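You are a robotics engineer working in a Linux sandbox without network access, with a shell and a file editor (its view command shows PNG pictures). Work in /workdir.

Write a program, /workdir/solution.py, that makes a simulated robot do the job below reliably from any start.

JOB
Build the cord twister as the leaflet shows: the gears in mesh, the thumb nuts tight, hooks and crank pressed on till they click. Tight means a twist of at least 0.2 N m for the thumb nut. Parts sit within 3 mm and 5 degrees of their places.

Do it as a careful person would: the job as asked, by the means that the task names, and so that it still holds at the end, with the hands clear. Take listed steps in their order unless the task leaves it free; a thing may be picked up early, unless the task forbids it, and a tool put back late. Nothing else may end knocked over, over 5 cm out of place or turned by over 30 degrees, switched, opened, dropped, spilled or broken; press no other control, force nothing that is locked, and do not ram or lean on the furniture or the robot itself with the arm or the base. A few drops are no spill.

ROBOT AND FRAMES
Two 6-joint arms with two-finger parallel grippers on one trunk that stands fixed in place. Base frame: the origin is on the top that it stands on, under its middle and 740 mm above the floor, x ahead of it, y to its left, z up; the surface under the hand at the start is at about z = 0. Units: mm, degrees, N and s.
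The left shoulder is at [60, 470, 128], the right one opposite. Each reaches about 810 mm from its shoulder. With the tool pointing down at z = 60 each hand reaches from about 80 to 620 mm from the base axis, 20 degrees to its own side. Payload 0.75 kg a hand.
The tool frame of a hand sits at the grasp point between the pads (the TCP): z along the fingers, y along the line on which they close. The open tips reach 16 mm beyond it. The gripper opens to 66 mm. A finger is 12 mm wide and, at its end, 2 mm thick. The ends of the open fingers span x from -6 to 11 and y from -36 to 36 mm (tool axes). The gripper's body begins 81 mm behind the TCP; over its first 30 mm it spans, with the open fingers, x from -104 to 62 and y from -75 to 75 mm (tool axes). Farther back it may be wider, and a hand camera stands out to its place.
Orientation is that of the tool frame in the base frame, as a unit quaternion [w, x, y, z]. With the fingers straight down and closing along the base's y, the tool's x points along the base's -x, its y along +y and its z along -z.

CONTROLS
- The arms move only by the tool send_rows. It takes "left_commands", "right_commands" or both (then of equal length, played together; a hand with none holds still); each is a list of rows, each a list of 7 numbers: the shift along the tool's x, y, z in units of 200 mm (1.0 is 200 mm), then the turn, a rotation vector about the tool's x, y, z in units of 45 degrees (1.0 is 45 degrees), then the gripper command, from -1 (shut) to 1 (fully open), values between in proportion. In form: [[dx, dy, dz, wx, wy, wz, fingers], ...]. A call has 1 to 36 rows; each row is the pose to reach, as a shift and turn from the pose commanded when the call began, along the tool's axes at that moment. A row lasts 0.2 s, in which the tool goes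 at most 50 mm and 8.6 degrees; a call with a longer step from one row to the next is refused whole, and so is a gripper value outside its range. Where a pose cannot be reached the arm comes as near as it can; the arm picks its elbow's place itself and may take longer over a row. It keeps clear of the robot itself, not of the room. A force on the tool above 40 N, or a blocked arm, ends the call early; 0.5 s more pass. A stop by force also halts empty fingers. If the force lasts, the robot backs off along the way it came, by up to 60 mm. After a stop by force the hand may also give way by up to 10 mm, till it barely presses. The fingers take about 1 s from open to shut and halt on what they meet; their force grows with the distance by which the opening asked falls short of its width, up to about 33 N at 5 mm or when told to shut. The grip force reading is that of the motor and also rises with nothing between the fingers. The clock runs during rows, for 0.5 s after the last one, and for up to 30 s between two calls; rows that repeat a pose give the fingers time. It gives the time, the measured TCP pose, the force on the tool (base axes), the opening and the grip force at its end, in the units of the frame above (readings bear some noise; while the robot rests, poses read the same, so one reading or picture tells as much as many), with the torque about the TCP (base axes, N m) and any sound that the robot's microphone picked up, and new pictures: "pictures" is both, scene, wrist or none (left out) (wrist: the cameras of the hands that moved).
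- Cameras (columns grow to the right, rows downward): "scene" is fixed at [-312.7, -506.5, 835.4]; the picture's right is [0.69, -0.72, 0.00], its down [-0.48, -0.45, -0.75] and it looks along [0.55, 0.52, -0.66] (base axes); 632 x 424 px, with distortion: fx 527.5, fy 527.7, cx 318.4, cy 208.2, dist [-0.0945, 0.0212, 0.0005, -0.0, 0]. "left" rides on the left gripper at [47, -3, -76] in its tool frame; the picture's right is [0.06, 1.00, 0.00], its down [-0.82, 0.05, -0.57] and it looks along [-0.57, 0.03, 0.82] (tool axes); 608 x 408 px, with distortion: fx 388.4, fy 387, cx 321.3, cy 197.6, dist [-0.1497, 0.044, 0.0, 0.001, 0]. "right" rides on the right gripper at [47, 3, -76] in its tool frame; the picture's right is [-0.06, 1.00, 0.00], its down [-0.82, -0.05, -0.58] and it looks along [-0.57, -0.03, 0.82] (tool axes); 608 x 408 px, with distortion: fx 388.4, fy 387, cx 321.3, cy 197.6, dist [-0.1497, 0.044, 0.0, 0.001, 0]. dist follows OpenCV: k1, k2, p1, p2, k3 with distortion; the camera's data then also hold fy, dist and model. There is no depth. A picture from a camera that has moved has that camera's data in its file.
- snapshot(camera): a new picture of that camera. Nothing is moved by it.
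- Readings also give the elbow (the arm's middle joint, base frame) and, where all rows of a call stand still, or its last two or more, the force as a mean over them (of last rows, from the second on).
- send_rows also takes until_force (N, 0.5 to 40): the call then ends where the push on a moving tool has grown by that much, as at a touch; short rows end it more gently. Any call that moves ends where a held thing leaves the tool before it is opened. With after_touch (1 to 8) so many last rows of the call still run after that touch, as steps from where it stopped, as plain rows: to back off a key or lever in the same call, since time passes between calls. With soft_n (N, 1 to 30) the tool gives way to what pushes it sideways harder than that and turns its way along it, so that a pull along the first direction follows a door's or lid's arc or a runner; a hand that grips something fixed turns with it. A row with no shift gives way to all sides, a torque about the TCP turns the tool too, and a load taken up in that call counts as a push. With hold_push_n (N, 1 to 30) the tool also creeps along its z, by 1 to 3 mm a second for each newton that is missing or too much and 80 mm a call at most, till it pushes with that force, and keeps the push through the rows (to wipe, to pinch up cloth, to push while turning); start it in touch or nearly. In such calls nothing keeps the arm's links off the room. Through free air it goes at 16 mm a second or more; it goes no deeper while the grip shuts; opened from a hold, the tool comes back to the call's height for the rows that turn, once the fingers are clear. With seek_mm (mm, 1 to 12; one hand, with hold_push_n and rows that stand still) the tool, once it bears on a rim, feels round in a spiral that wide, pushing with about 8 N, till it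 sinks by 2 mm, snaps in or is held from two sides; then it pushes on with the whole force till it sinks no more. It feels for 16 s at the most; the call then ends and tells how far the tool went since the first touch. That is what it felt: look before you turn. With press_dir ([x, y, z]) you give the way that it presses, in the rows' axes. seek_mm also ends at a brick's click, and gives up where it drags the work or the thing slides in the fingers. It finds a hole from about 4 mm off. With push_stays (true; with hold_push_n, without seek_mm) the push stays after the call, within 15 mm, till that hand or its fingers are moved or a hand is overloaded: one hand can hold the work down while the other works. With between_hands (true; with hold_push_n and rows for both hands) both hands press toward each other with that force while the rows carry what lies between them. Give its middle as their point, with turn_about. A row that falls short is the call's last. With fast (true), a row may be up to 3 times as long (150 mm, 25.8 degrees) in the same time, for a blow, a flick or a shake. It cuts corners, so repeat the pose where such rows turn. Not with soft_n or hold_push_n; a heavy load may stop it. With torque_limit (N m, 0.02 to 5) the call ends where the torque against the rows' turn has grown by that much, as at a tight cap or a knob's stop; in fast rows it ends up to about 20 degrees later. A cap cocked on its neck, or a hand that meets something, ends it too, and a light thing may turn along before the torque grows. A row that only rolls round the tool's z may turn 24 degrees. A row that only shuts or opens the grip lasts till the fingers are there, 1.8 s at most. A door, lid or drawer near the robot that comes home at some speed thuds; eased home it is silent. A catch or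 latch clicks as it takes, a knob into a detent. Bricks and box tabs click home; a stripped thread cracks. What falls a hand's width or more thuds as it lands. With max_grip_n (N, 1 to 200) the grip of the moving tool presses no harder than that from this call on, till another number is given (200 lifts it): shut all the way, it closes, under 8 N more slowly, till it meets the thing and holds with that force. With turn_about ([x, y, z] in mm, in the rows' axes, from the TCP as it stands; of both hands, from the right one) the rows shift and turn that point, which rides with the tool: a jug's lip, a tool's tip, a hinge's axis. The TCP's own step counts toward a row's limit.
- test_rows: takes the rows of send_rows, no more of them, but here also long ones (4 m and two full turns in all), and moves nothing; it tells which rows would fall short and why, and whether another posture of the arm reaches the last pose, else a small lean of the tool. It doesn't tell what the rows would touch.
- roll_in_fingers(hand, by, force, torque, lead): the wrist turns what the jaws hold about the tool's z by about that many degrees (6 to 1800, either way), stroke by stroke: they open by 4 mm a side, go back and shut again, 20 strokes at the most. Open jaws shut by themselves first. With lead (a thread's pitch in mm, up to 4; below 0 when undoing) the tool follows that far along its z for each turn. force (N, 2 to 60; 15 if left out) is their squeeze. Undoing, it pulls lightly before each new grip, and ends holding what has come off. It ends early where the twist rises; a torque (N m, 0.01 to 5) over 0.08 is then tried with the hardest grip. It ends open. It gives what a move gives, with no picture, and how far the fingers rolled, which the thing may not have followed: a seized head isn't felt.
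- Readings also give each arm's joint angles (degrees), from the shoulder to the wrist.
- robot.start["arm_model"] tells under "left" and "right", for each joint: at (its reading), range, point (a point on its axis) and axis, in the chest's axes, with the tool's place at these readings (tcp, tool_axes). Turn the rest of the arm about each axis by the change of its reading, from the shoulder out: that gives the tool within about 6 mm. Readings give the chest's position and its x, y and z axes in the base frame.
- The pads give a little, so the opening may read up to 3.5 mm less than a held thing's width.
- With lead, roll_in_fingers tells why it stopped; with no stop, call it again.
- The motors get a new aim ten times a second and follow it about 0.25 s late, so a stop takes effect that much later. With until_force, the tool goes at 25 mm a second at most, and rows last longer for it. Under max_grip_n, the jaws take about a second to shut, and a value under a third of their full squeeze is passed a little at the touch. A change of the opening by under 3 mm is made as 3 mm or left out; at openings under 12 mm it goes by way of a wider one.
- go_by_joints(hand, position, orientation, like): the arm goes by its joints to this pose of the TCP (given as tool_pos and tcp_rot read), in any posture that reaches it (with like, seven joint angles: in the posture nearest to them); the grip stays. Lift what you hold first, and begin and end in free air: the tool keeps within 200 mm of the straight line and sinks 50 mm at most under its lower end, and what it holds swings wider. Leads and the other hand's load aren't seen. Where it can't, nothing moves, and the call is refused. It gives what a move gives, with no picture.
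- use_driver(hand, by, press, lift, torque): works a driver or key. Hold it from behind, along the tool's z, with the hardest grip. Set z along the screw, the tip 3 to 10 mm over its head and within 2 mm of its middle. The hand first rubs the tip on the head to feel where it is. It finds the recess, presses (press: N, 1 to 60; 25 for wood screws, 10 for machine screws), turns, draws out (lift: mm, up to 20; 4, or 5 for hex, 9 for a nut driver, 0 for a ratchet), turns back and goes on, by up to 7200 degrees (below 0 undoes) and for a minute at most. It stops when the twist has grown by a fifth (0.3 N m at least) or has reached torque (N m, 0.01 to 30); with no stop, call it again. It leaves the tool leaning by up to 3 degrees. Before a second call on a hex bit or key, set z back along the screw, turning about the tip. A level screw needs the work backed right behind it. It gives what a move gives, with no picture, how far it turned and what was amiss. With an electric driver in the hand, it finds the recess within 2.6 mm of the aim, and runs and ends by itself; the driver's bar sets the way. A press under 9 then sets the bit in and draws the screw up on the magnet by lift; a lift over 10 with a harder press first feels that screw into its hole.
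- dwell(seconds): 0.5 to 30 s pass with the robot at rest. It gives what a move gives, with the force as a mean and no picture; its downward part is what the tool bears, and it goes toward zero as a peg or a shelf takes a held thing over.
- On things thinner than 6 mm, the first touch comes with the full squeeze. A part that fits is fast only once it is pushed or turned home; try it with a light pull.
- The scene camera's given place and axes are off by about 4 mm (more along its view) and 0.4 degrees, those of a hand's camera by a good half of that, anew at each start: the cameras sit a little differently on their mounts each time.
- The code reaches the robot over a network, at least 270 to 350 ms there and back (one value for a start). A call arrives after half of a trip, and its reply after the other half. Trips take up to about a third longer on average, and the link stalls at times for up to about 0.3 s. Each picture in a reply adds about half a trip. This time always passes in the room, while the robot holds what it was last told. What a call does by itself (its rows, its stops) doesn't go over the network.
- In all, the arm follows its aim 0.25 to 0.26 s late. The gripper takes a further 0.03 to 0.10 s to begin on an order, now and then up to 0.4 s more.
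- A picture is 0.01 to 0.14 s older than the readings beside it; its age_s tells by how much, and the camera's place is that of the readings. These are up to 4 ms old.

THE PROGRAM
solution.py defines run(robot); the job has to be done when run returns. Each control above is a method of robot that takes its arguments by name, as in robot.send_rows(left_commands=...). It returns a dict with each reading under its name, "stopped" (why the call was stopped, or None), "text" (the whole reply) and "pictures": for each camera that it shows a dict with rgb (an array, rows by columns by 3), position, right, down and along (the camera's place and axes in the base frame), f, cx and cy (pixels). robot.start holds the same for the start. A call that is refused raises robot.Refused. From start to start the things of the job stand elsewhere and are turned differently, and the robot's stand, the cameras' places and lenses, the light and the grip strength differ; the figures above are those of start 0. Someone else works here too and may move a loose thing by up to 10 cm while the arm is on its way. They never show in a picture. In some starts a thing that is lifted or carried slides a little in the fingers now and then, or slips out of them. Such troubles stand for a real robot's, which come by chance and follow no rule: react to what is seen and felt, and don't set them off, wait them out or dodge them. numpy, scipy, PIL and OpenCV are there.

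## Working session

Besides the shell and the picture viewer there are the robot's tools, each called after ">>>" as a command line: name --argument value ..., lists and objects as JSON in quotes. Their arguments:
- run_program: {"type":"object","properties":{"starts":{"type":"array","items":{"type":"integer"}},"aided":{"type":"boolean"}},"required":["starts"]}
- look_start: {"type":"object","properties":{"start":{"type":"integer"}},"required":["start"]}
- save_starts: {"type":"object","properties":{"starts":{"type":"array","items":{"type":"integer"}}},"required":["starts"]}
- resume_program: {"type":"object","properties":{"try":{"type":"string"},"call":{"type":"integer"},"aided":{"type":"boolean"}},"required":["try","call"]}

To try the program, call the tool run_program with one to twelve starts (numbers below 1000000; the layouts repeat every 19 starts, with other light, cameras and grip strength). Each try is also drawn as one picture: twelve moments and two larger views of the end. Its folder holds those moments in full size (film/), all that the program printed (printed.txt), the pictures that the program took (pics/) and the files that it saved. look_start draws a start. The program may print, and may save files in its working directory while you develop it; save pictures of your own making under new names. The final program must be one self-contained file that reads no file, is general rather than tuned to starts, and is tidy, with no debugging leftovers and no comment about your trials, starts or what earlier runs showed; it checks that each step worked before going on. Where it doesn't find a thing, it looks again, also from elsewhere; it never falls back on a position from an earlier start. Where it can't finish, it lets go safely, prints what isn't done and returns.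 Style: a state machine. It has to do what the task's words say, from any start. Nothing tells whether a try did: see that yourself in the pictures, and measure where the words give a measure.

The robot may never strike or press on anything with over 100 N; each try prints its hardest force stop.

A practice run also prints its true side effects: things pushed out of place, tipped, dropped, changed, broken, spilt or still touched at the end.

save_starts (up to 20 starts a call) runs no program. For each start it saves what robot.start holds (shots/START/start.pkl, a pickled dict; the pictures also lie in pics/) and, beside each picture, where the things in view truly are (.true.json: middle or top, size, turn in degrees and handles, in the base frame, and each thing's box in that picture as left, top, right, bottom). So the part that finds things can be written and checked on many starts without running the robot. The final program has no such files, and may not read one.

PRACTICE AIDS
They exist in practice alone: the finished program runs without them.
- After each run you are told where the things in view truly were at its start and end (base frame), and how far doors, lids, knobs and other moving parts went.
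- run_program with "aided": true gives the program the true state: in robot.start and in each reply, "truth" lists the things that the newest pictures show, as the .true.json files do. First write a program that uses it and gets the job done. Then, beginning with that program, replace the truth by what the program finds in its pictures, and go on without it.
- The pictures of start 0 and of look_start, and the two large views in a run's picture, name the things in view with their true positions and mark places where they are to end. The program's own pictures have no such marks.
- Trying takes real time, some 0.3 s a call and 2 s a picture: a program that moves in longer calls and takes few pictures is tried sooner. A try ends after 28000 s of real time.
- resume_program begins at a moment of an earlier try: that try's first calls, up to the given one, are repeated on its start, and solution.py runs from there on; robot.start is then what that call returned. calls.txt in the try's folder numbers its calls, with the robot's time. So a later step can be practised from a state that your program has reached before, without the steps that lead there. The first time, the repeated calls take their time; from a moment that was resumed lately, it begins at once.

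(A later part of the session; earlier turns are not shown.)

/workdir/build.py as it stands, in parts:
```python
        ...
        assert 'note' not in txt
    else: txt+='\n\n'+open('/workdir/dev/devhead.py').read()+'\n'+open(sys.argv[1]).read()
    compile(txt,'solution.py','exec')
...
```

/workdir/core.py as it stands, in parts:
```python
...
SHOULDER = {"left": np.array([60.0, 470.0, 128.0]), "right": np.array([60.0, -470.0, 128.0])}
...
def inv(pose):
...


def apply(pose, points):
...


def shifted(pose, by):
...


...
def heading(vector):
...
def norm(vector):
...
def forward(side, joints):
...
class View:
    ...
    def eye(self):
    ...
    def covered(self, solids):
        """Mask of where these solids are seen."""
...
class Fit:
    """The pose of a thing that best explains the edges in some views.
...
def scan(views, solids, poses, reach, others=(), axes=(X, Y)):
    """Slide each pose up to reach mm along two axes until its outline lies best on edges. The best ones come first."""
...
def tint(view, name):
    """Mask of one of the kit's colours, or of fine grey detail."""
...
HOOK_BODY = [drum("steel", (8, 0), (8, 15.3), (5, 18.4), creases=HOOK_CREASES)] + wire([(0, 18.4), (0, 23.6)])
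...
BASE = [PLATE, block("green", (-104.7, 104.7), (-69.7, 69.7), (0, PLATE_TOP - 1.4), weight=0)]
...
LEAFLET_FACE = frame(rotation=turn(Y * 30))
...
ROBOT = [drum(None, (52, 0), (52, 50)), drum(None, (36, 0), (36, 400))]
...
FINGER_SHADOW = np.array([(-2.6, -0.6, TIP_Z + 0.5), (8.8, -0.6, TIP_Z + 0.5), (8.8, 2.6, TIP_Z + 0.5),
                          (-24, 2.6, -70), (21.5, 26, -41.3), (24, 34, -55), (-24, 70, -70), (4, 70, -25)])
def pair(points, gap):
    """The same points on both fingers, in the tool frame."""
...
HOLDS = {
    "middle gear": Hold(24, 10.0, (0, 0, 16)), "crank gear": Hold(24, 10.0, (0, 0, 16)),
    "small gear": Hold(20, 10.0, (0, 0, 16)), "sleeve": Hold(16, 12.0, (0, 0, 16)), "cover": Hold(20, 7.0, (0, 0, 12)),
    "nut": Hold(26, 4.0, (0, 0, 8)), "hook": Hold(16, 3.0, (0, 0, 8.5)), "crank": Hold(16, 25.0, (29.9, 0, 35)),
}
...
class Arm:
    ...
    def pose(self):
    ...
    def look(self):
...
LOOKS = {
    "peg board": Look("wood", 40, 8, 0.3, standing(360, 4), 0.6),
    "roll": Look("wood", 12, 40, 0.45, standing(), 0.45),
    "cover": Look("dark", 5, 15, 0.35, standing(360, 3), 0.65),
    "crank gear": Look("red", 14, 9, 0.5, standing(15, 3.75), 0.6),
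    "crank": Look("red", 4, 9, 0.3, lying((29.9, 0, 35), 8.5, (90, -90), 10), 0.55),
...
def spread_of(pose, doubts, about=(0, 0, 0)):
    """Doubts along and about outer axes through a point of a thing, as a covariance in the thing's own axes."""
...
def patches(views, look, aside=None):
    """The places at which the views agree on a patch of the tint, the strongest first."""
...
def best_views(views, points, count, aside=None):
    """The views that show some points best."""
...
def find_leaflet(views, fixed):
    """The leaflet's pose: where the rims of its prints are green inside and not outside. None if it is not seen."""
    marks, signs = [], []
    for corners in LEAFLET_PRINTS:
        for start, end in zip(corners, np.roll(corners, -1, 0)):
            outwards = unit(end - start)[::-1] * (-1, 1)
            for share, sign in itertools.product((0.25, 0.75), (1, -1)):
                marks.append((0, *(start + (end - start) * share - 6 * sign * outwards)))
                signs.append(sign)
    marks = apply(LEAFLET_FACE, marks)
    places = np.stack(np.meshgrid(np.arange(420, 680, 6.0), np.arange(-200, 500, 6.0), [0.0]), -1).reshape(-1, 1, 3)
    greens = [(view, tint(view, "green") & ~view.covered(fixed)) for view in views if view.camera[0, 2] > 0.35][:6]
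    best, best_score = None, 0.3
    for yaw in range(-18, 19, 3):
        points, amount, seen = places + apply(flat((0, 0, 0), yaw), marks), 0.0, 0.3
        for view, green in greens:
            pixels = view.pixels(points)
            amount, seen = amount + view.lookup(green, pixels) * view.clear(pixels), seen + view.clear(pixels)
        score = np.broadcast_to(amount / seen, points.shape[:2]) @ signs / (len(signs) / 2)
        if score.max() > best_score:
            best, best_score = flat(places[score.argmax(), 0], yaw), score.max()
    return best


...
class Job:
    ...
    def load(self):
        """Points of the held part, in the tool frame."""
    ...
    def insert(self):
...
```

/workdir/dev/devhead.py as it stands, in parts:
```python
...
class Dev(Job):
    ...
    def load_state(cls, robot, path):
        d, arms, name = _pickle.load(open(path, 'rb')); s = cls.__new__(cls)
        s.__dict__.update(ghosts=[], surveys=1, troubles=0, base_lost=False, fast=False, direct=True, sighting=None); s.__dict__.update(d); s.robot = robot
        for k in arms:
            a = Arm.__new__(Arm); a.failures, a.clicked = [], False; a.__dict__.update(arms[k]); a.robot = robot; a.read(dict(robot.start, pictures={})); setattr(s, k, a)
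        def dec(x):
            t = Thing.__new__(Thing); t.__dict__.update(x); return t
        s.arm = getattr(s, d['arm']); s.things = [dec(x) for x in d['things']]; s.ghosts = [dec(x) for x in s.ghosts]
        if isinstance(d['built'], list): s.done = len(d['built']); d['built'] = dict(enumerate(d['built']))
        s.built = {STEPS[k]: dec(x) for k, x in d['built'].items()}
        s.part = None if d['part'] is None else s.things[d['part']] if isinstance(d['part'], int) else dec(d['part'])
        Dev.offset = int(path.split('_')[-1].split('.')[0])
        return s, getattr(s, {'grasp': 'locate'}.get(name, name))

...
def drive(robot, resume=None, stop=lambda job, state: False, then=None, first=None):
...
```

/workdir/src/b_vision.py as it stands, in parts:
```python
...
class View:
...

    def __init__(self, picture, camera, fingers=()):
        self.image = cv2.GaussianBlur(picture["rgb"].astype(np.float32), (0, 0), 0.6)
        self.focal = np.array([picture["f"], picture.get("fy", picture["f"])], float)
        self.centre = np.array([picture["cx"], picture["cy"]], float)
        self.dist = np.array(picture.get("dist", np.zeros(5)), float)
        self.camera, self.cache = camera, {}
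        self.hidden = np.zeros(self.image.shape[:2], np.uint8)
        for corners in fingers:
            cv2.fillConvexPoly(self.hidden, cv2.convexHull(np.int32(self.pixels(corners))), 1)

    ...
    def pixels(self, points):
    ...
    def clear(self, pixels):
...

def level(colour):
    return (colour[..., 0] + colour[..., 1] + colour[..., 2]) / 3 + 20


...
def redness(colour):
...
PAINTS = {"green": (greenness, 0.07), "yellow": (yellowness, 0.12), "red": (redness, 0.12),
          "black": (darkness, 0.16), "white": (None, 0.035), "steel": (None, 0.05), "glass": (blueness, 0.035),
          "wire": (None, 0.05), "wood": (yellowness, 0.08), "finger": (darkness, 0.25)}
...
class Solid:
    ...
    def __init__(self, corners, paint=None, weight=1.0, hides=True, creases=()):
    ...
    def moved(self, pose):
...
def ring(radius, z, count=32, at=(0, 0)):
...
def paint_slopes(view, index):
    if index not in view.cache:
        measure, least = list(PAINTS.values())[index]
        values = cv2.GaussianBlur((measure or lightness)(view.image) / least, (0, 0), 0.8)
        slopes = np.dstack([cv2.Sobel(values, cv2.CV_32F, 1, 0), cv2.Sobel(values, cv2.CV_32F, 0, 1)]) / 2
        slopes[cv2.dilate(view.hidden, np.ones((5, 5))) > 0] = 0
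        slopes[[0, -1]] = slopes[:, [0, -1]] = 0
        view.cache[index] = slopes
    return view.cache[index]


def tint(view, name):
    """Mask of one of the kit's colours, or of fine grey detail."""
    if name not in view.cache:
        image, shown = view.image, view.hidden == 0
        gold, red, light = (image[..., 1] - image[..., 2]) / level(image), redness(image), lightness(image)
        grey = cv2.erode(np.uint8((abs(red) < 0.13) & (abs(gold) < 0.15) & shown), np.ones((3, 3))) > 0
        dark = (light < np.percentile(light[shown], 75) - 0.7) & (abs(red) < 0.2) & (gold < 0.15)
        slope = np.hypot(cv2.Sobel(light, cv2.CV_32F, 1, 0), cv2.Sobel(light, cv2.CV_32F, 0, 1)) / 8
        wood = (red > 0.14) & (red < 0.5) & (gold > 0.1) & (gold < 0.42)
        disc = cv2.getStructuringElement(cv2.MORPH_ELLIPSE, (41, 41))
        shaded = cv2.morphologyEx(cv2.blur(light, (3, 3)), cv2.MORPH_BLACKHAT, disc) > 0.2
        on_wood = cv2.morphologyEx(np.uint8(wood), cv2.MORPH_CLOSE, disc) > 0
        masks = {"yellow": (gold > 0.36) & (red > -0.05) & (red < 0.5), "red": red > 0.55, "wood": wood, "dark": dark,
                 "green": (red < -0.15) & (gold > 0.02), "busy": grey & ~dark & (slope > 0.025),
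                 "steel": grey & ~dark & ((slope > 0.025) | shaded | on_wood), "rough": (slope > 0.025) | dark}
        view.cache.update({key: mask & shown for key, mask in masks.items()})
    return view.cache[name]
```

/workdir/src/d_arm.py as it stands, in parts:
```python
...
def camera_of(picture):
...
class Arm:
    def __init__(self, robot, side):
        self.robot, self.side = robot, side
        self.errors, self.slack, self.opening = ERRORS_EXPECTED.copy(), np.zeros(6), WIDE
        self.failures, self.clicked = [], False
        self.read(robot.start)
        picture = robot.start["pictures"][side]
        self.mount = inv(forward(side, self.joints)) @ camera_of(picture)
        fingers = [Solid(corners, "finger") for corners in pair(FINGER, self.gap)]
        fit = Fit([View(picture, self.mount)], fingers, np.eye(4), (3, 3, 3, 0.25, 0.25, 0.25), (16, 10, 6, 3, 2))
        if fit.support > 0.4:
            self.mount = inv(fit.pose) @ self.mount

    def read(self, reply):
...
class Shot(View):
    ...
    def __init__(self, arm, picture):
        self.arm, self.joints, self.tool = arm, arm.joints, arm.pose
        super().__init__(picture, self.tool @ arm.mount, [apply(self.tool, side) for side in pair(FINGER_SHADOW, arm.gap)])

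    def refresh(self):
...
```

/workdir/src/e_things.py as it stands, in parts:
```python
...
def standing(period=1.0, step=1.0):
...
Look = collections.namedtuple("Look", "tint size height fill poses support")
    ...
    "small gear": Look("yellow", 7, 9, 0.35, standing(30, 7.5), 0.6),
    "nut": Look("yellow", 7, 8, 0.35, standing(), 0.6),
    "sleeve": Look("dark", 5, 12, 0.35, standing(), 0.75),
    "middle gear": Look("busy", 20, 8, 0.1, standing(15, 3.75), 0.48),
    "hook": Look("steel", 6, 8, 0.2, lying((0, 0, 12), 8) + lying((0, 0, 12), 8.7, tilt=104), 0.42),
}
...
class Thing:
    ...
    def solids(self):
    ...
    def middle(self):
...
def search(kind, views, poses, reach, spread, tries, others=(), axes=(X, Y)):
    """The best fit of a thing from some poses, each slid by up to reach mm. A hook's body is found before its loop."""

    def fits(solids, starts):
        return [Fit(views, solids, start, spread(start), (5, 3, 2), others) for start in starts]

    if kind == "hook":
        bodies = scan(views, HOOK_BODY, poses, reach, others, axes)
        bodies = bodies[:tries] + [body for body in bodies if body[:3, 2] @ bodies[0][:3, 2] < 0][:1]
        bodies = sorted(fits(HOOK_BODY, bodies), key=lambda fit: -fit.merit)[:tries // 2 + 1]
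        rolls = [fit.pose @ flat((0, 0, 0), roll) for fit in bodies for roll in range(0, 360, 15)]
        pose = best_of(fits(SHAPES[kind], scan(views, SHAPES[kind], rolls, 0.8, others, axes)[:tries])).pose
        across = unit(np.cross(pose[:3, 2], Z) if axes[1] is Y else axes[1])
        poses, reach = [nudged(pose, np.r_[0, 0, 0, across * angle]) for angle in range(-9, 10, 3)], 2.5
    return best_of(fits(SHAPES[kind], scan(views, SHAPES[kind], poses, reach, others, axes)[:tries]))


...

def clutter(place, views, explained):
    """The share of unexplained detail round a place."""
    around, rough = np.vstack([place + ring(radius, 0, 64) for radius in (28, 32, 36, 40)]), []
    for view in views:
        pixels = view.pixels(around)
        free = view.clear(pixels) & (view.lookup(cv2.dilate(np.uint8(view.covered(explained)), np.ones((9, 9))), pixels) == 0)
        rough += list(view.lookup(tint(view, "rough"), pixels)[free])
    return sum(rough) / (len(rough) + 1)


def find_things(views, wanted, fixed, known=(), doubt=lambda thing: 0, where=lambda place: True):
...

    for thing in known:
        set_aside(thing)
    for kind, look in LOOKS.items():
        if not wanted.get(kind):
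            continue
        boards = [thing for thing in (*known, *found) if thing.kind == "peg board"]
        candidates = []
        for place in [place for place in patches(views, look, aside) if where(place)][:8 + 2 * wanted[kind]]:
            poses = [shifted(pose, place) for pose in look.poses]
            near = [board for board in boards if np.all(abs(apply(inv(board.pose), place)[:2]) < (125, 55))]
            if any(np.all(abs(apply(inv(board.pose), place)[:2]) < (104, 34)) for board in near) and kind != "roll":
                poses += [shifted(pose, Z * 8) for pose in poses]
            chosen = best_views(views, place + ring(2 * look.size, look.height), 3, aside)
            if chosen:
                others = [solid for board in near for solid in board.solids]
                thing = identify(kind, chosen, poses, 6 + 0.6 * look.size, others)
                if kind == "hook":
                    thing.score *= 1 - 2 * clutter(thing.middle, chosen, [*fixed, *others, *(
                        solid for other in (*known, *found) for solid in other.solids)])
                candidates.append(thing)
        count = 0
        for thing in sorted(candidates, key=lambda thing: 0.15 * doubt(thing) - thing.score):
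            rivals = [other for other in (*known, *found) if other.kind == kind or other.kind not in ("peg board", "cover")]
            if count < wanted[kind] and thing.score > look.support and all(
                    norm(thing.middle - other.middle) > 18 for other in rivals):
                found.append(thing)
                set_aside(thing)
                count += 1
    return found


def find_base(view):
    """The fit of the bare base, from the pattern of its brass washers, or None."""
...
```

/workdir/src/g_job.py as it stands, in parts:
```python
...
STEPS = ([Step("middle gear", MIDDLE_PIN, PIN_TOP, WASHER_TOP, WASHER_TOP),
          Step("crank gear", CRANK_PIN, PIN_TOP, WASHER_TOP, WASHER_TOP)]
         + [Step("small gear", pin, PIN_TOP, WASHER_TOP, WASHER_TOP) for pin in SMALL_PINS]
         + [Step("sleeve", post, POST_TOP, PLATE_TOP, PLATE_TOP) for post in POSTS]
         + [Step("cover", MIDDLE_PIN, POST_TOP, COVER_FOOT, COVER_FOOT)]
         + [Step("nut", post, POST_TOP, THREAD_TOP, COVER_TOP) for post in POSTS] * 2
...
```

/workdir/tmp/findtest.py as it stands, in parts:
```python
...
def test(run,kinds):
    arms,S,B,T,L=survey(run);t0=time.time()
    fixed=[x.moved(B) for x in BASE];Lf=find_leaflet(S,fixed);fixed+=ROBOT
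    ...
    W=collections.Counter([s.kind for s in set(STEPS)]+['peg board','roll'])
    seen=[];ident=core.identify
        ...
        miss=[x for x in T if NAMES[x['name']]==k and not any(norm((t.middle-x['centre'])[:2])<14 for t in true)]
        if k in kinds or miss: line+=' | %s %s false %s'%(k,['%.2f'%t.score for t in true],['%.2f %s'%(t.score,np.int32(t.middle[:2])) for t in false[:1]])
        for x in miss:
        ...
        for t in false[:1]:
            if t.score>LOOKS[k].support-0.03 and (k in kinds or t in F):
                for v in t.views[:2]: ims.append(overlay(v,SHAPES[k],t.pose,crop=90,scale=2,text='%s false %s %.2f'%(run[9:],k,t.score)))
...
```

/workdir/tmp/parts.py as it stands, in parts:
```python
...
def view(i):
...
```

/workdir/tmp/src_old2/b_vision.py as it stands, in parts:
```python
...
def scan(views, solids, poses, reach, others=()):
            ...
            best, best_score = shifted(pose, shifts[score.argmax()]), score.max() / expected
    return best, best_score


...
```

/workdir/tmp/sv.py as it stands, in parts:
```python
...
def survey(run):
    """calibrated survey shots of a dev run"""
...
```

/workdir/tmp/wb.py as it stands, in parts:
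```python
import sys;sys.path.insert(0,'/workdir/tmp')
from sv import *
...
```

```bash
cd /workdir; python3 - <<'E'
def edit(p,*pairs):
    s=open(p).read()
    for a,b in pairs:
        assert s.count(a)==1,(a,s.count(a))
        s=s.replace(a,b)
    open(p,'w').write(s)
edit('src/b_vision.py',('''    def __init__(self, picture, camera, fingers=()):
        self.image = cv2.GaussianBlur(picture["rgb"].astype(np.float32), (0, 0), 0.6)''','''    def __init__(self, picture, camera, fingers=(), gains=1.0):
        self.image = cv2.GaussianBlur(np.float32(picture["rgb"] * gains), (0, 0), 0.6)'''),
('''def level(colour):''','''def white_balance(picture):
    """Gains that make the nearly grey parts of a picture quite grey."""
    colours = picture["rgb"].reshape(-1, 3).astype(float)
    grey = colours[(np.ptp(colours, axis=1) < 0.2 * colours.mean(1)) & (colours.max(1) < 250)].sum(0) + 1
    return grey.mean() / grey


def level(colour):'''))
edit('src/d_arm.py',('''        self.mount = inv(forward(side, self.joints)) @ camera_of(picture)
''','''        self.mount, self.gains = inv(forward(side, self.joints)) @ camera_of(picture), white_balance(picture)
'''),('''        super().__init__(picture, self.tool @ arm.mount, [apply(self.tool, side) for side in pair(FINGER_SHADOW, arm.gap)])
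''','''        fingers = [apply(self.tool, side) for side in pair(FINGER_SHADOW, arm.gap)]
        super().__init__(picture, self.tool @ arm.mount, fingers, arm.gains)
'''))
edit('dev/devhead.py',("a.failures, a.clicked = [], False;","a.failures, a.clicked, a.gains = [], False, 1.0;"))
E
cat > tmp/ed.py <<'E'
def edit(p,*pairs):
    s=open('/workdir/'+p).read()
    for a,b in pairs:
        assert s.count(a)==1,(a,s.count(a))
        s=s.replace(a,b)
    open('/workdir/'+p,'w').write(s)
E
python3 build.py; cat > tmp/lf.py <<'E'
import sys;sys.path.insert(0,'/workdir/tmp')
from sv import *
import inspect,core
src=inspect.getsource(find_leaflet).replace('return best','return best,best_score').replace('None, 0.3','None, 0.0');exec(src)
for r in sorted(glob.glob('runs/014_*')+glob.glob('runs/008_*')):
    arms,S,B,T,L=survey(r[5:]);fixed=[x.moved(B) for x in BASE]
    p,sc=find_leaflet(S,fixed)
    marks=apply(p@LEAFLET_FACE,[(0,-80,22),(0,-170,22),(0,-80,80),(0,-170,80),(0,70,44),(0,-5,26)]);g=[];c=[]
    for v in S:
        px=v.pixels(marks);k=v.clear(px)
        if v.camera[0,2]>0.35 and k.any(): c+=list(v.colours(px)[k])
    c=np.array(c);v=S[2];pl=np.vstack([v.colours(v.pixels(apply(B,ring(55,11))))[v.clear(v.pixels(apply(B,ring(55,11))))] for v in S[13:18]])
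    cv=[t for t in T if 'cover' in t['name']];cc=np.zeros((1,3))
    if cv:
        P=np.array(cv[0]['centre'])*(1,1,0)+ring(45,5);cc=np.vstack([v.colours(v.pixels(P))[v.clear(v.pixels(P))] for v in best_views(S,P,3)])
    f=lambda c:'gold %s red %s'%(np.percentile((c[:,1]-c[:,2])/level(c),[20,50,80]).round(2),np.percentile(redness(c),[20,50,80]).round(2))
    print(r[5:],p[:2,3],round(sc,2),'print',f(c),'plate',f(pl),'cover',f(cc))
E
PYTHONPATH=$PYTHONPATH:. python3 tmp/lf.py
```

```text
008_start3 [510. 238.] 0.46 print gold [0.   0.02 0.04] red [-0.29 -0.26 -0.23] plate gold [0.04 0.06 0.07] red [-0.34 -0.3  -0.26] cover gold [-0.06 -0.05 -0.05] red [-0.16 -0.15 -0.15]
008_start9 [492.  22.] 0.49 print gold [-0.03  0.01  0.07] red [-0.29 -0.11 -0.03] plate gold [0.03 0.06 0.07] red [-0.33 -0.28 -0.25] cover gold [-0.05 -0.04 -0.01] red [-0.14 -0.13 -0.05]
014_start0 [504. 142.] 0.58 print gold [-0.03  0.02  0.08] red [-0.31 -0.26 -0.04] plate gold [0.02 0.06 0.06] red [-0.34 -0.29 -0.26] cover gold [-0.05 -0.04 -0.04] red [-0.16 -0.16 -0.15]
014_start1 [504. 148.] 0.51 print gold [-0.02  0.03  0.07] red [-0.31 -0.27 -0.01] plate gold [0.   0.04 0.06] red [-0.36 -0.29 -0.26] cover gold [-0.05 -0.04 -0.03] red [-0.13 -0.13 -0.12]
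014_start2 [498. 142.] 0.65 print gold [0.03 0.04 0.09] red [-0.31 -0.26 -0.2 ] plate gold [0.05 0.07 0.08] red [-0.33 -0.3  -0.27] cover gold [-0.05 -0.04 -0.04] red [-0.15 -0.14 -0.14]
014_start4 [510. 154.] 0.36 print gold [-0.03  0.01  0.06] red [-0.31 -0.26 -0.  ] plate gold [0.04 0.05 0.06] red [-0.33 -0.28 -0.25] cover gold [-0.05 -0.05 -0.04] red [-0.15 -0.14 -0.1 ]
014_start5 [498. 118.] 0.51 print gold [0.01 0.03 0.06] red [-0.3  -0.26 -0.25] plate gold [0.04 0.05 0.06] red [-0.35 -0.31 -0.26] cover gold [-0.05 -0.05 -0.04] red [-0.13 -0.13 -0.12]
014_start6 [516. 172.] 0.47 print gold [-0.02  0.02  0.04] red [-0.29 -0.27 -0.02] plate gold [0.01 0.05 0.06] red [-0.35 -0.29 -0.25] cover gold [-0.05 -0.05 -0.04] red [-0.13 -0.13 -0.12]
014_start7 [504.  16.] 0.53 print gold [-0.01  0.04  0.08] red [-0.32 -0.27 -0.11] plate gold [0.04 0.06 0.06] red [-0.35 -0.31 -0.27] cover gold [-0.04 -0.04 -0.03] red [-0.14 -0.13 -0.12]
014_start8 [504.  82.] 0.43 print gold [-0.04  0.03  0.07] red [-0.3  -0.26 -0.01] plate gold [0.03 0.05 0.05] red [-0.34 -0.29 -0.25] cover gold [-0.05 -0.04 -0.03] red [-0.14 -0.13 -0.12]
```

```bash
cd /workdir; PYTHONPATH=$PYTHONPATH:tmp python3 - <<'E'
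from ed import edit
edit('src/b_vision.py',('"green": (red < -0.15) & (gold > 0.02)','"green": (red < -0.15) & (gold - red > 0.2)'))
edit('src/e_things.py',('"nut": Look("yellow", 7, 8, 0.35, standing(), 0.6)','"nut": Look("yellow", 7, 8, 0.35, standing(), 0.67)'))
E
python3 build.py; PYTHONPATH=$PYTHONPATH:. python3 tmp/lf.py | cut -c1-32;  PYTHONPATH=$PYTHONPATH:. python3 tmp/findtest.py hook,nut '014_*' '008_*'
```

```text
008_start3 [516. 238.] 0.71 prin
008_start9 [492.  28.] 0.64 prin
014_start0 [498. 148.] 0.67 prin
014_start1 [498. 154.] 0.67 prin
014_start2 [498. 142.] 0.67 prin
014_start4 [510. 148.] 0.65 prin
014_start5 [498. 118.] 0.66 prin
014_start6 [510. 172.] 0.69 prin
014_start7 [498.  22.] 0.7 print
014_start8 [504.  76.] 0.67 prin
start0 23s | hook [0.68, 0.54] false [0.50 [650 -86]] MISS [295 -59   8] [0.34/0.37] | nut [0.87, 0.82, 0.82] false [0.39 [ 297 -308]]
start1 26s | hook [0.67, 0.67, 0.61] false [0.38 [ 48 -19]] | nut [0.88, 0.87, 0.74] false [0.57 [ 226 -312]]
start2 23s | hook [0.62, 0.60, 0.52] false [0.43 [  72 -205]] | nut [0.95, 0.86, 0.82] false [0.40 [ 293 -306]]
start4 25s | hook [0.51, 0.49, 0.48] false [0.39 [ 41 -29]] | nut [0.94, 0.91, 0.87] false [0.53 [ 230 -307]]
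start5 25s | hook [0.69, 0.65, 0.47] false [0.42 [ 148 -228]] | nut [0.90, 0.89, 0.87] false [0.44 [ 294 -307]]
start6 26s | hook [0.65, 0.62, 0.59] false [0.33 [ 40 -58]] | nut [0.92, 0.87, 0.84] false [0.47 [ 295 -359]]
start7 24s | hook [0.71, 0.62, 0.51] false [0.34 [ 632 -195]] | nut [0.88, 0.86, 0.81] false [0.60 [ 226 -356]]
start8 24s | hook [0.64, 0.56, 0.52] false [0.42 [ 427 -174]] | nut [0.94, 0.84, 0.81] false [0.58 [ 222 -314]]
start3 23s | hook [0.66, 0.61, 0.57] false [0.50 [ 218 -389]] | nut [0.94, 0.89, 0.87] false [0.41 [ 297 -306]]
start9 26s | hook [0.64, 0.50, 0.44] false [0.36 [545 250]] | nut [0.92, 0.91, 0.86] false [0.68 [ 222 -311]]
```

View /workdir/tmp/a.png

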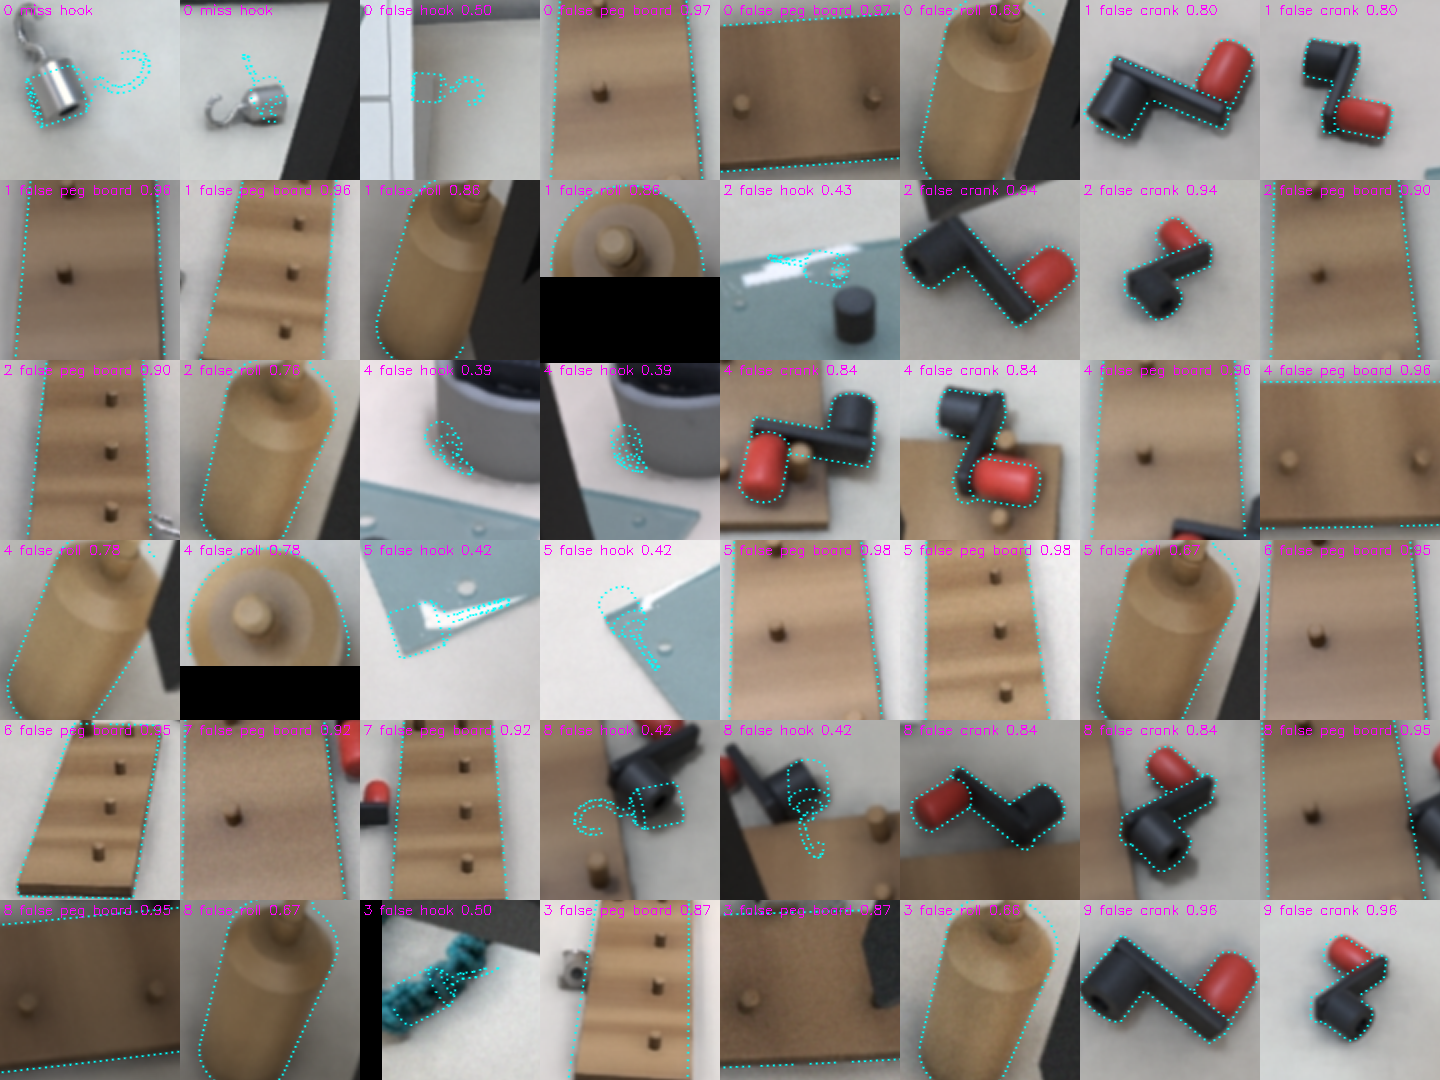

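```bash
cd /workdir; cat > tmp/h0.py <<'E'
import sys;sys.path.insert(0,'/workdir/tmp')
from sv import *
arms,S,B,T,L=survey('014_start0')
t=[t for t in T if 'hook' in t['name'] and abs(t['centre'][0]-295)<5][0];print(t)
fixed=[x.moved(B) for x in BASE]+ROBOT;aside=[v.covered(fixed) for v in S];look=LOOKS['hook']
P=[p for p in patches(S,look,aside) if norm(p[:2]-t['centre'][:2])<40];print(P)
place=P[0];V=best_views(S,place+ring(12,8),3,aside);print([(v.arm.side,v.eye.round()) for v in V])
poses=[shifted(p,place) for p in look.poses]
sp=lambda pose:spread_of(pose,(3,3,1.5,6,6,5),HOLDS['hook'].point)
for W in [V]+[[v] for v in V]:
    b=scan(W,HOOK_BODY,poses,9.6)
    F=[Fit(W,HOOK_BODY,p,sp(p),(5,3,2)) for p in b[:8]]
    print([(round(heading(f.pose[:,2])),round(f.support,2),round(f.merit)) for f in F], apply(F[0].pose,(0,0,9)))
E
PYTHONPATH=$PYTHONPATH:. python3 tmp/h0.py
```

```text
{'name': 'cord hook', 'centre': [295.0, -59.0, 8.0], 'size': [19.0, 16.0, 42.0], 'yaw': -78.0, 'tilt': 90, 'foot_top_z': [-5.0, 20.0]}
[array([308., -56.,   0.])]
[('right', array([259., -60., 274.])), ('right', array([375., -73., 272.])), ('left', array([255.,  39., 270.]))]
[(-77, np.float64(0.41), 11), (-88, np.float64(0.37), 3), (91, np.float64(0.44), 17), (105, np.float64(0.41), 10), (-169, np.float64(0.56), 34), (102, np.float64(0.49), 20), (-100, np.float64(0.36), 1), (42, np.float64(0.41), 10)] [310.59 -59.91   9.3 ]
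[(-76, np.float64(0.64), 20), (105, np.float64(0.59), 16), (98, np.float64(0.55), 14), (-90, np.float64(0.39), 2), (-56, np.float64(0.27), -5), (119, np.float64(0.3), -2), (14, np.float64(0.58), 10), (-166, np.float64(0.71), 16)] [310.36 -58.35   9.53]
[(-78, np.float64(0.62), 12), (-167, np.float64(0.66), 20), (-167, np.float64(0.75), 27), (102, np.float64(0.58), 15), (-93, np.float64(0.43), 5), (-172, np.float64(0.65), 19), (-155, np.float64(0.47), 8), (-172, np.float64(0.69), 22)] [306.01 -59.44   9.28]
[(-78, np.float64(0.59), 15), (13, np.float64(0.6), 16), (-88, np.float64(0.51), 10), (-76, np.float64(0.59), 14), (-165, np.float64(0.58), 11), (-60, np.float64(0.43), 5), (-150, np.float64(0.51), 10), (6, np.float64(0.5), 10)] [309.66 -56.01   7.8 ]
```

```bash
cd /workdir; PYTHONPATH=$PYTHONPATH:tmp python3 - <<'E'
from ed import edit
edit('src/e_things.py',('''        bodies = scan(views, HOOK_BODY, poses, reach, others, axes)
        bodies = bodies[:tries] + [body for body in bodies if body[:3, 2] @ bodies[0][:3, 2] < 0][:1]
''','''        bodies = []
        for body in scan(views, HOOK_BODY, poses, reach, others, axes):
            if len(bodies) < tries or all(body[:3, 2] @ other[:3, 2] < 0.5 for other in bodies):
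                bodies.append(body)
'''),
('''                    thing.score *= 1 - 2 * clutter(thing.middle, chosen, [*fixed, *others, *(
                        solid for other in (*known, *found) for solid in other.solids)])
''','''                    thing.score *= steeliness(thing, chosen) * (1 - 2 * clutter(thing.middle, chosen, [*fixed, *others, *(
                        solid for other in (*known, *found) for solid in other.solids)]))
'''),
('''def clutter(''','''def steeliness(hook, views):
    """From 0 to 1, how well the body of a hook shows the grey sheen of steel."""
    body = [view.covered(hook.solids[:1]) & (view.hidden == 0) for view in views]
    shares = [tint(view, "steel")[mask].mean() for view, mask in zip(views, body) if mask.any()]
    hook.share = np.mean(shares or 0)
    return 1.0


def clutter('''))
edit('tmp/findtest.py',("['%.2f'%t.score for t in true]","['%.2f/%.2f/%.2f'%(t.score,t.raw,getattr(t,'share',0)) for t in true]"),("['%.2f %s'%(t.score,np.int32(t.middle[:2])) for t in false[:1]]","['%.2f/%.2f/%.2f %s'%(t.score,t.raw,getattr(t,'share',0),np.int32(t.middle[:2])) for t in false[:3]]"),("(k in kinds or t in F)","(k in kinds)"))
E
python3 build.py; PYTHONPATH=$PYTHONPATH:. python3 tmp/findtest.py hook '014_*' '008_*'
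```

```text
start0 22s | hook [0.68/0.69/0.92, 0.56/0.56/0.91, 0.54/0.60/0.92] false [0.50/0.50/0.95 [650 -86], 0.40/0.40/0.22 [ 217 -407], 0.39/0.42/0.16 [135  73]]
start1 25s | hook [0.67/0.70/0.86, 0.67/0.69/0.97, 0.61/0.62/0.94] false [0.44/0.52/0.45 [ 543 -371], 0.36/0.38/0.12 [ 21 385], 0.35/0.35/0.30 [358 443]]
start2 20s | hook [0.62/0.64/0.89, 0.60/0.61/0.92, 0.52/0.58/0.76] false [0.43/0.43/0.45 [  72 -205], 0.30/0.31/0.64 [547 365], 0.30/0.56/0.84 [ 274 -388]]
start4 23s | hook [0.51/0.55/0.87, 0.49/0.60/0.81, 0.48/0.54/0.94] false [0.39/0.41/0.67 [ 41 -29], 0.36/0.58/0.16 [ 391 -394], 0.35/0.46/0.22 [ -1 664]]
start5 25s | hook [0.69/0.70/0.93, 0.65/0.67/0.93, 0.47/0.48/0.85] false [0.42/0.42/0.38 [ 148 -228], 0.41/0.57/0.65 [ 527 -390], 0.40/0.42/0.63 [ 24 -44]]
start6 27s | hook [0.65/0.67/0.94, 0.62/0.66/0.88, 0.59/0.60/0.83] false [0.34/0.35/0.56 [ 21 -43], 0.27/0.28/0.44 [  7 -72], 0.27/0.43/0.57 [551 377]]
start7 31s | hook [0.71/0.74/0.95, 0.62/0.63/0.92, 0.51/0.54/0.93] false [0.34/0.39/0.56 [ 632 -195], 0.31/0.57/0.77 [ 279 -434], 0.30/0.34/0.69 [36  0]]
start8 30s | hook [0.64/0.71/0.91, 0.56/0.61/0.92, 0.52/0.53/0.92] false [0.42/0.43/0.27 [ 427 -174], 0.40/0.40/0.22 [471 324], 0.36/0.55/0.76 [ 525 -401]]
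start3 30s | hook [0.66/0.68/0.94, 0.61/0.64/0.86] false [0.63/0.69/0.45 [658 454], 0.51/0.52/0.06 [ 484 -176], 0.44/0.66/0.29 [ 218 -408]] MISS [ 410 -144    6] [0.57/0.61]
start9 32s | hook [0.64/0.68/0.96, 0.50/0.50/0.96, 0.44/0.62/0.60] false [0.42/0.43/0.85 [532 244], 0.34/0.35/0.17 [284 450], 0.34/0.35/0.22 [349 421]]
```

```bash
cd /workdir; python3 - <<'E'
import glob,re,collections
D=collections.defaultdict(list)
for f in glob.glob('runs/0[0-3]*/notes.txt'):
    for l in open(f):
        m=re.match(r'\d+  relook ([a-z ]+) (\d\.\d\d)',l)
        if m: D[m[1]].append((float(m[2]),f[5:8]))
for k,v in D.items(): print(k,len(v),sorted(v)[:14])
E
```

```text
hook 34 [(0.36, '032'), (0.37, '032'), (0.39, '032'), (0.39, '032'), (0.44, '032'), (0.45, '032'), (0.49, '032'), (0.52, '031'), (0.52, '032'), (0.54, '032'), (0.61, '032'), (0.63, '026'), (0.63, '032'), (0.64, '025')]
middle gear 20 [(0.66, '014'), (0.68, '014'), (0.7, '014'), (0.7, '014'), (0.71, '008'), (0.71, '008'), (0.71, '014'), (0.71, '014'), (0.72, '014'), (0.73, '014'), (0.74, '008'), (0.74, '008'), (0.74, '014'), (0.74, '014')]
crank gear 19 [(0.06, '014'), (0.81, '008'), (0.81, '008'), (0.82, '014'), (0.83, '014'), (0.85, '008'), (0.85, '014'), (0.85, '014'), (0.85, '014'), (0.86, '008'), (0.86, '014'), (0.87, '014'), (0.88, '014'), (0.9, '014')]
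cover 10 [(0.91, '015'), (0.98, '015'), (0.99, '015'), (0.99, '015'), (0.99, '015'), (0.99, '015'), (1.0, '016'), (1.0, '016'), (1.0, '017'), (1.0, '017')]
small gear 51 [(0.0, '014'), (0.81, '014'), (0.81, '014'), (0.81, '014'), (0.82, '014'), (0.82, '014'), (0.83, '008'), (0.83, '008'), (0.83, '014'), (0.84, '008'), (0.84, '008'), (0.84, '008'), (0.84, '008'), (0.84, '014')]
sleeve 36 [(0.78, '014'), (0.79, '008'), (0.8, '014'), (0.82, '008'), (0.82, '014'), (0.82, '014'), (0.82, '014'), (0.83, '014'), (0.84, '014'), (0.84, '014'), (0.85, '014'), (0.85, '014'), (0.85, '014'), (0.86, '014')]
nut 18 [(0.86, '031'), (0.87, '017'), (0.88, '019'), (0.88, '020'), (0.88, '021'), (0.88, '031'), (0.88, '032'), (0.88, '032'), (0.89, '020'), (0.89, '031'), (0.89, '031'), (0.89, '031'), (0.89, '032'), (0.89, '032')]
```

```bash
cd /workdir; PYTHONPATH=$PYTHONPATH:tmp python3 - <<'E'
from ed import edit
edit('src/e_things.py',('''                    thing.score *= steeliness(thing, chosen) * (1 - 2 * clutter(thing.middle, chosen, [*fixed, *others, *(
                        solid for other in (*known, *found) for solid in other.solids)]))
''','''                    thing.score *= 1 - 1.5 * clutter(thing.middle, chosen, [*fixed, *others, *(
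                        solid for other in (*known, *found) for solid in other.solids)])
'''),
('''def steeliness(hook, views):
    """From 0 to 1, how well the body of a hook shows the grey sheen of steel."""
    body = [view.covered(hook.solids[:1]) & (view.hidden == 0) for view in views]
    shares = [tint(view, "steel")[mask].mean() for view, mask in zip(views, body) if mask.any()]
    hook.share = np.mean(shares or 0)
    return 1.0


''','''def sheen(hook, views):
    """The share of a hook's body that looks like steel."""
    shown = [tint(view, "steel")[view.covered(hook.solids[:1]) & (view.hidden == 0)] for view in views]
    return sum(map(np.sum, shown)) / (sum(map(len, shown)) + 1)


'''),
('''thing.score > look.support and all(''','''thing.score > look.support - 0.05 and all('''),
('''standing(), 0.67)''','''standing(), 0.72)'''),('''tilt=104), 0.42)''','''tilt=104), 0.45)'''),
('''                    thing.score *= 1 - 1.5''','''                    thing.score *= min(1, sheen(thing, chosen) / 0.65)
                    thing.score *= 1 - 1.5'''),
('''        for place in [place for place in patches(views, look, aside) if where(place)][:8 + 2 * wanted[kind]]:
''','''        places = [place for place in patches(views, look, aside)
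                  if where(place) and min(norm((place - shoulder)[:2]) for shoulder in SHOULDER.values()) < 680]
        for place in places[:8 + 2 * wanted[kind]]:
'''))
E
python3 build.py; python3 -c "
import pickle,numpy as np
L=pickle.load(open('tmp/layouts.pkl','rb'))
print(sorted([(round(min(np.hypot(t['centre'][0]-60,abs(t['centre'][1])-470),999)),t['name'],k) for k in L for t in (L[k].values() if isinstance(L[k],dict) else L[k]) if 'centre' in t])[-8:])"
cat > tmp/mem.py <<'E'
import sys;sys.path.insert(0,'/workdir/tmp')
from findtest import *
import resource
print(test('014_start9' if 0 else '008_start9',['hook'])[0]);print(resource.getrusage(0).ru_maxrss/1000)
E
PYTHONPATH=$PYTHONPATH:. python3 tmp/mem.py; free -m
```

```text
[(575, 'thumb nut', 11), (576, 'cord hook', 18), (585, 'cord hook', 6), (587, 'cord hook', 4), (598, 'cord hook', 16), (604, 'spacer sleeve', 10), (609, 'spacer sleeve', 3), (618, 'cord hook', 13)]
start9 33s | hook [0.65/0.68/0.00, 0.50/0.50/0.00, 0.45/0.62/0.00] false [0.43/0.43/0.00 [532 244], 0.32/0.52/0.00 [ 274 -382], 0.29/0.43/0.00 [ 523 -394]]
580.976
               total        used        free      shared  buff/cache   available
Mem:            3984         323        3395          13         491        3661
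Swap:              0           0           0
```

```bash
cd /workdir; PYTHONPATH=$PYTHONPATH:tmp python3 - <<'E'
from ed import edit
edit('src/b_vision.py',('''        self.camera, self.cache = camera, {}''','''        self.camera, self.tints, self.slopes = camera, {}, {}'''),
('''    if index not in view.cache:''','''    if index not in view.slopes:'''),('''        view.cache[index] = slopes
    return view.cache[index]''','''        view.slopes[index] = slopes
    return view.slopes[index]'''),('''    if name not in view.cache:''','''    if name not in view.tints:'''),
('''        view.cache.update({key: mask & shown for key, mask in masks.items()})
    return view.cache[name]''','''        view.tints = {key: mask & shown for key, mask in masks.items()}
    return view.tints[name]'''))
edit('src/e_things.py',('''                count += 1
    return found
''','''                count += 1
        for view in views:
            view.slopes.clear()
    return found
'''))
E
grep -n "cache" src/*.py dev/*.py dv.py; python3 build.py;  PYTHONPATH=$PYTHONPATH:. python3 tmp/mem.py
cat > dev/nonuts.py <<'E'
STEPS[:] = [s for s in STEPS if s.kind != 'nut']
LOOKS_ALL = True


def _skip(job, name):
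    if job.robot.log[-1]['o'].get('time', 0) > 1500: return True
    if job.troubles > 4.9 and name not in ('recover', 'check', 'go_on'): return True
    return False


def run(robot):
    drive(robot, stop=_skip)
E
grep -n "wanted = " src/g_job.py
```

```text
start9 33s | hook [0.65/0.68/0.00, 0.50/0.50/0.00, 0.45/0.62/0.00] false [0.43/0.43/0.00 [532 244], 0.32/0.52/0.00 [ 274 -382], 0.29/0.43/0.00 [ 523 -394]]
411.824
337:        wanted = collections.Counter([step.kind for step in set(STEPS) - set(self.built)] + ["peg board", "roll"])
```

```bash
cd /workdir; cat > dev/nonuts.py <<'E'
STEPS[:] = [s for s in STEPS if s.kind != 'nut']
_ft = find_things


def find_things(views, wanted, *a, **k):
    return _ft(views, dict(wanted, nut=3) if 'roll' in wanted else wanted, *a, **k)


def _halt(job, name):
    return job.robot.log[-1]['o'].get('time', 0) > 1400 or job.troubles > 4.9


def run(robot):
    drive(robot, stop=_halt)
E
python3 build.py dev/nonuts.py; python3 -m pyflakes solution.py 2>/dev/null | head; (while true; do free -m | sed -n 2p; sleep 20; done > tmp/mem.log 2>&1 &)
```

```text
(no output)
```

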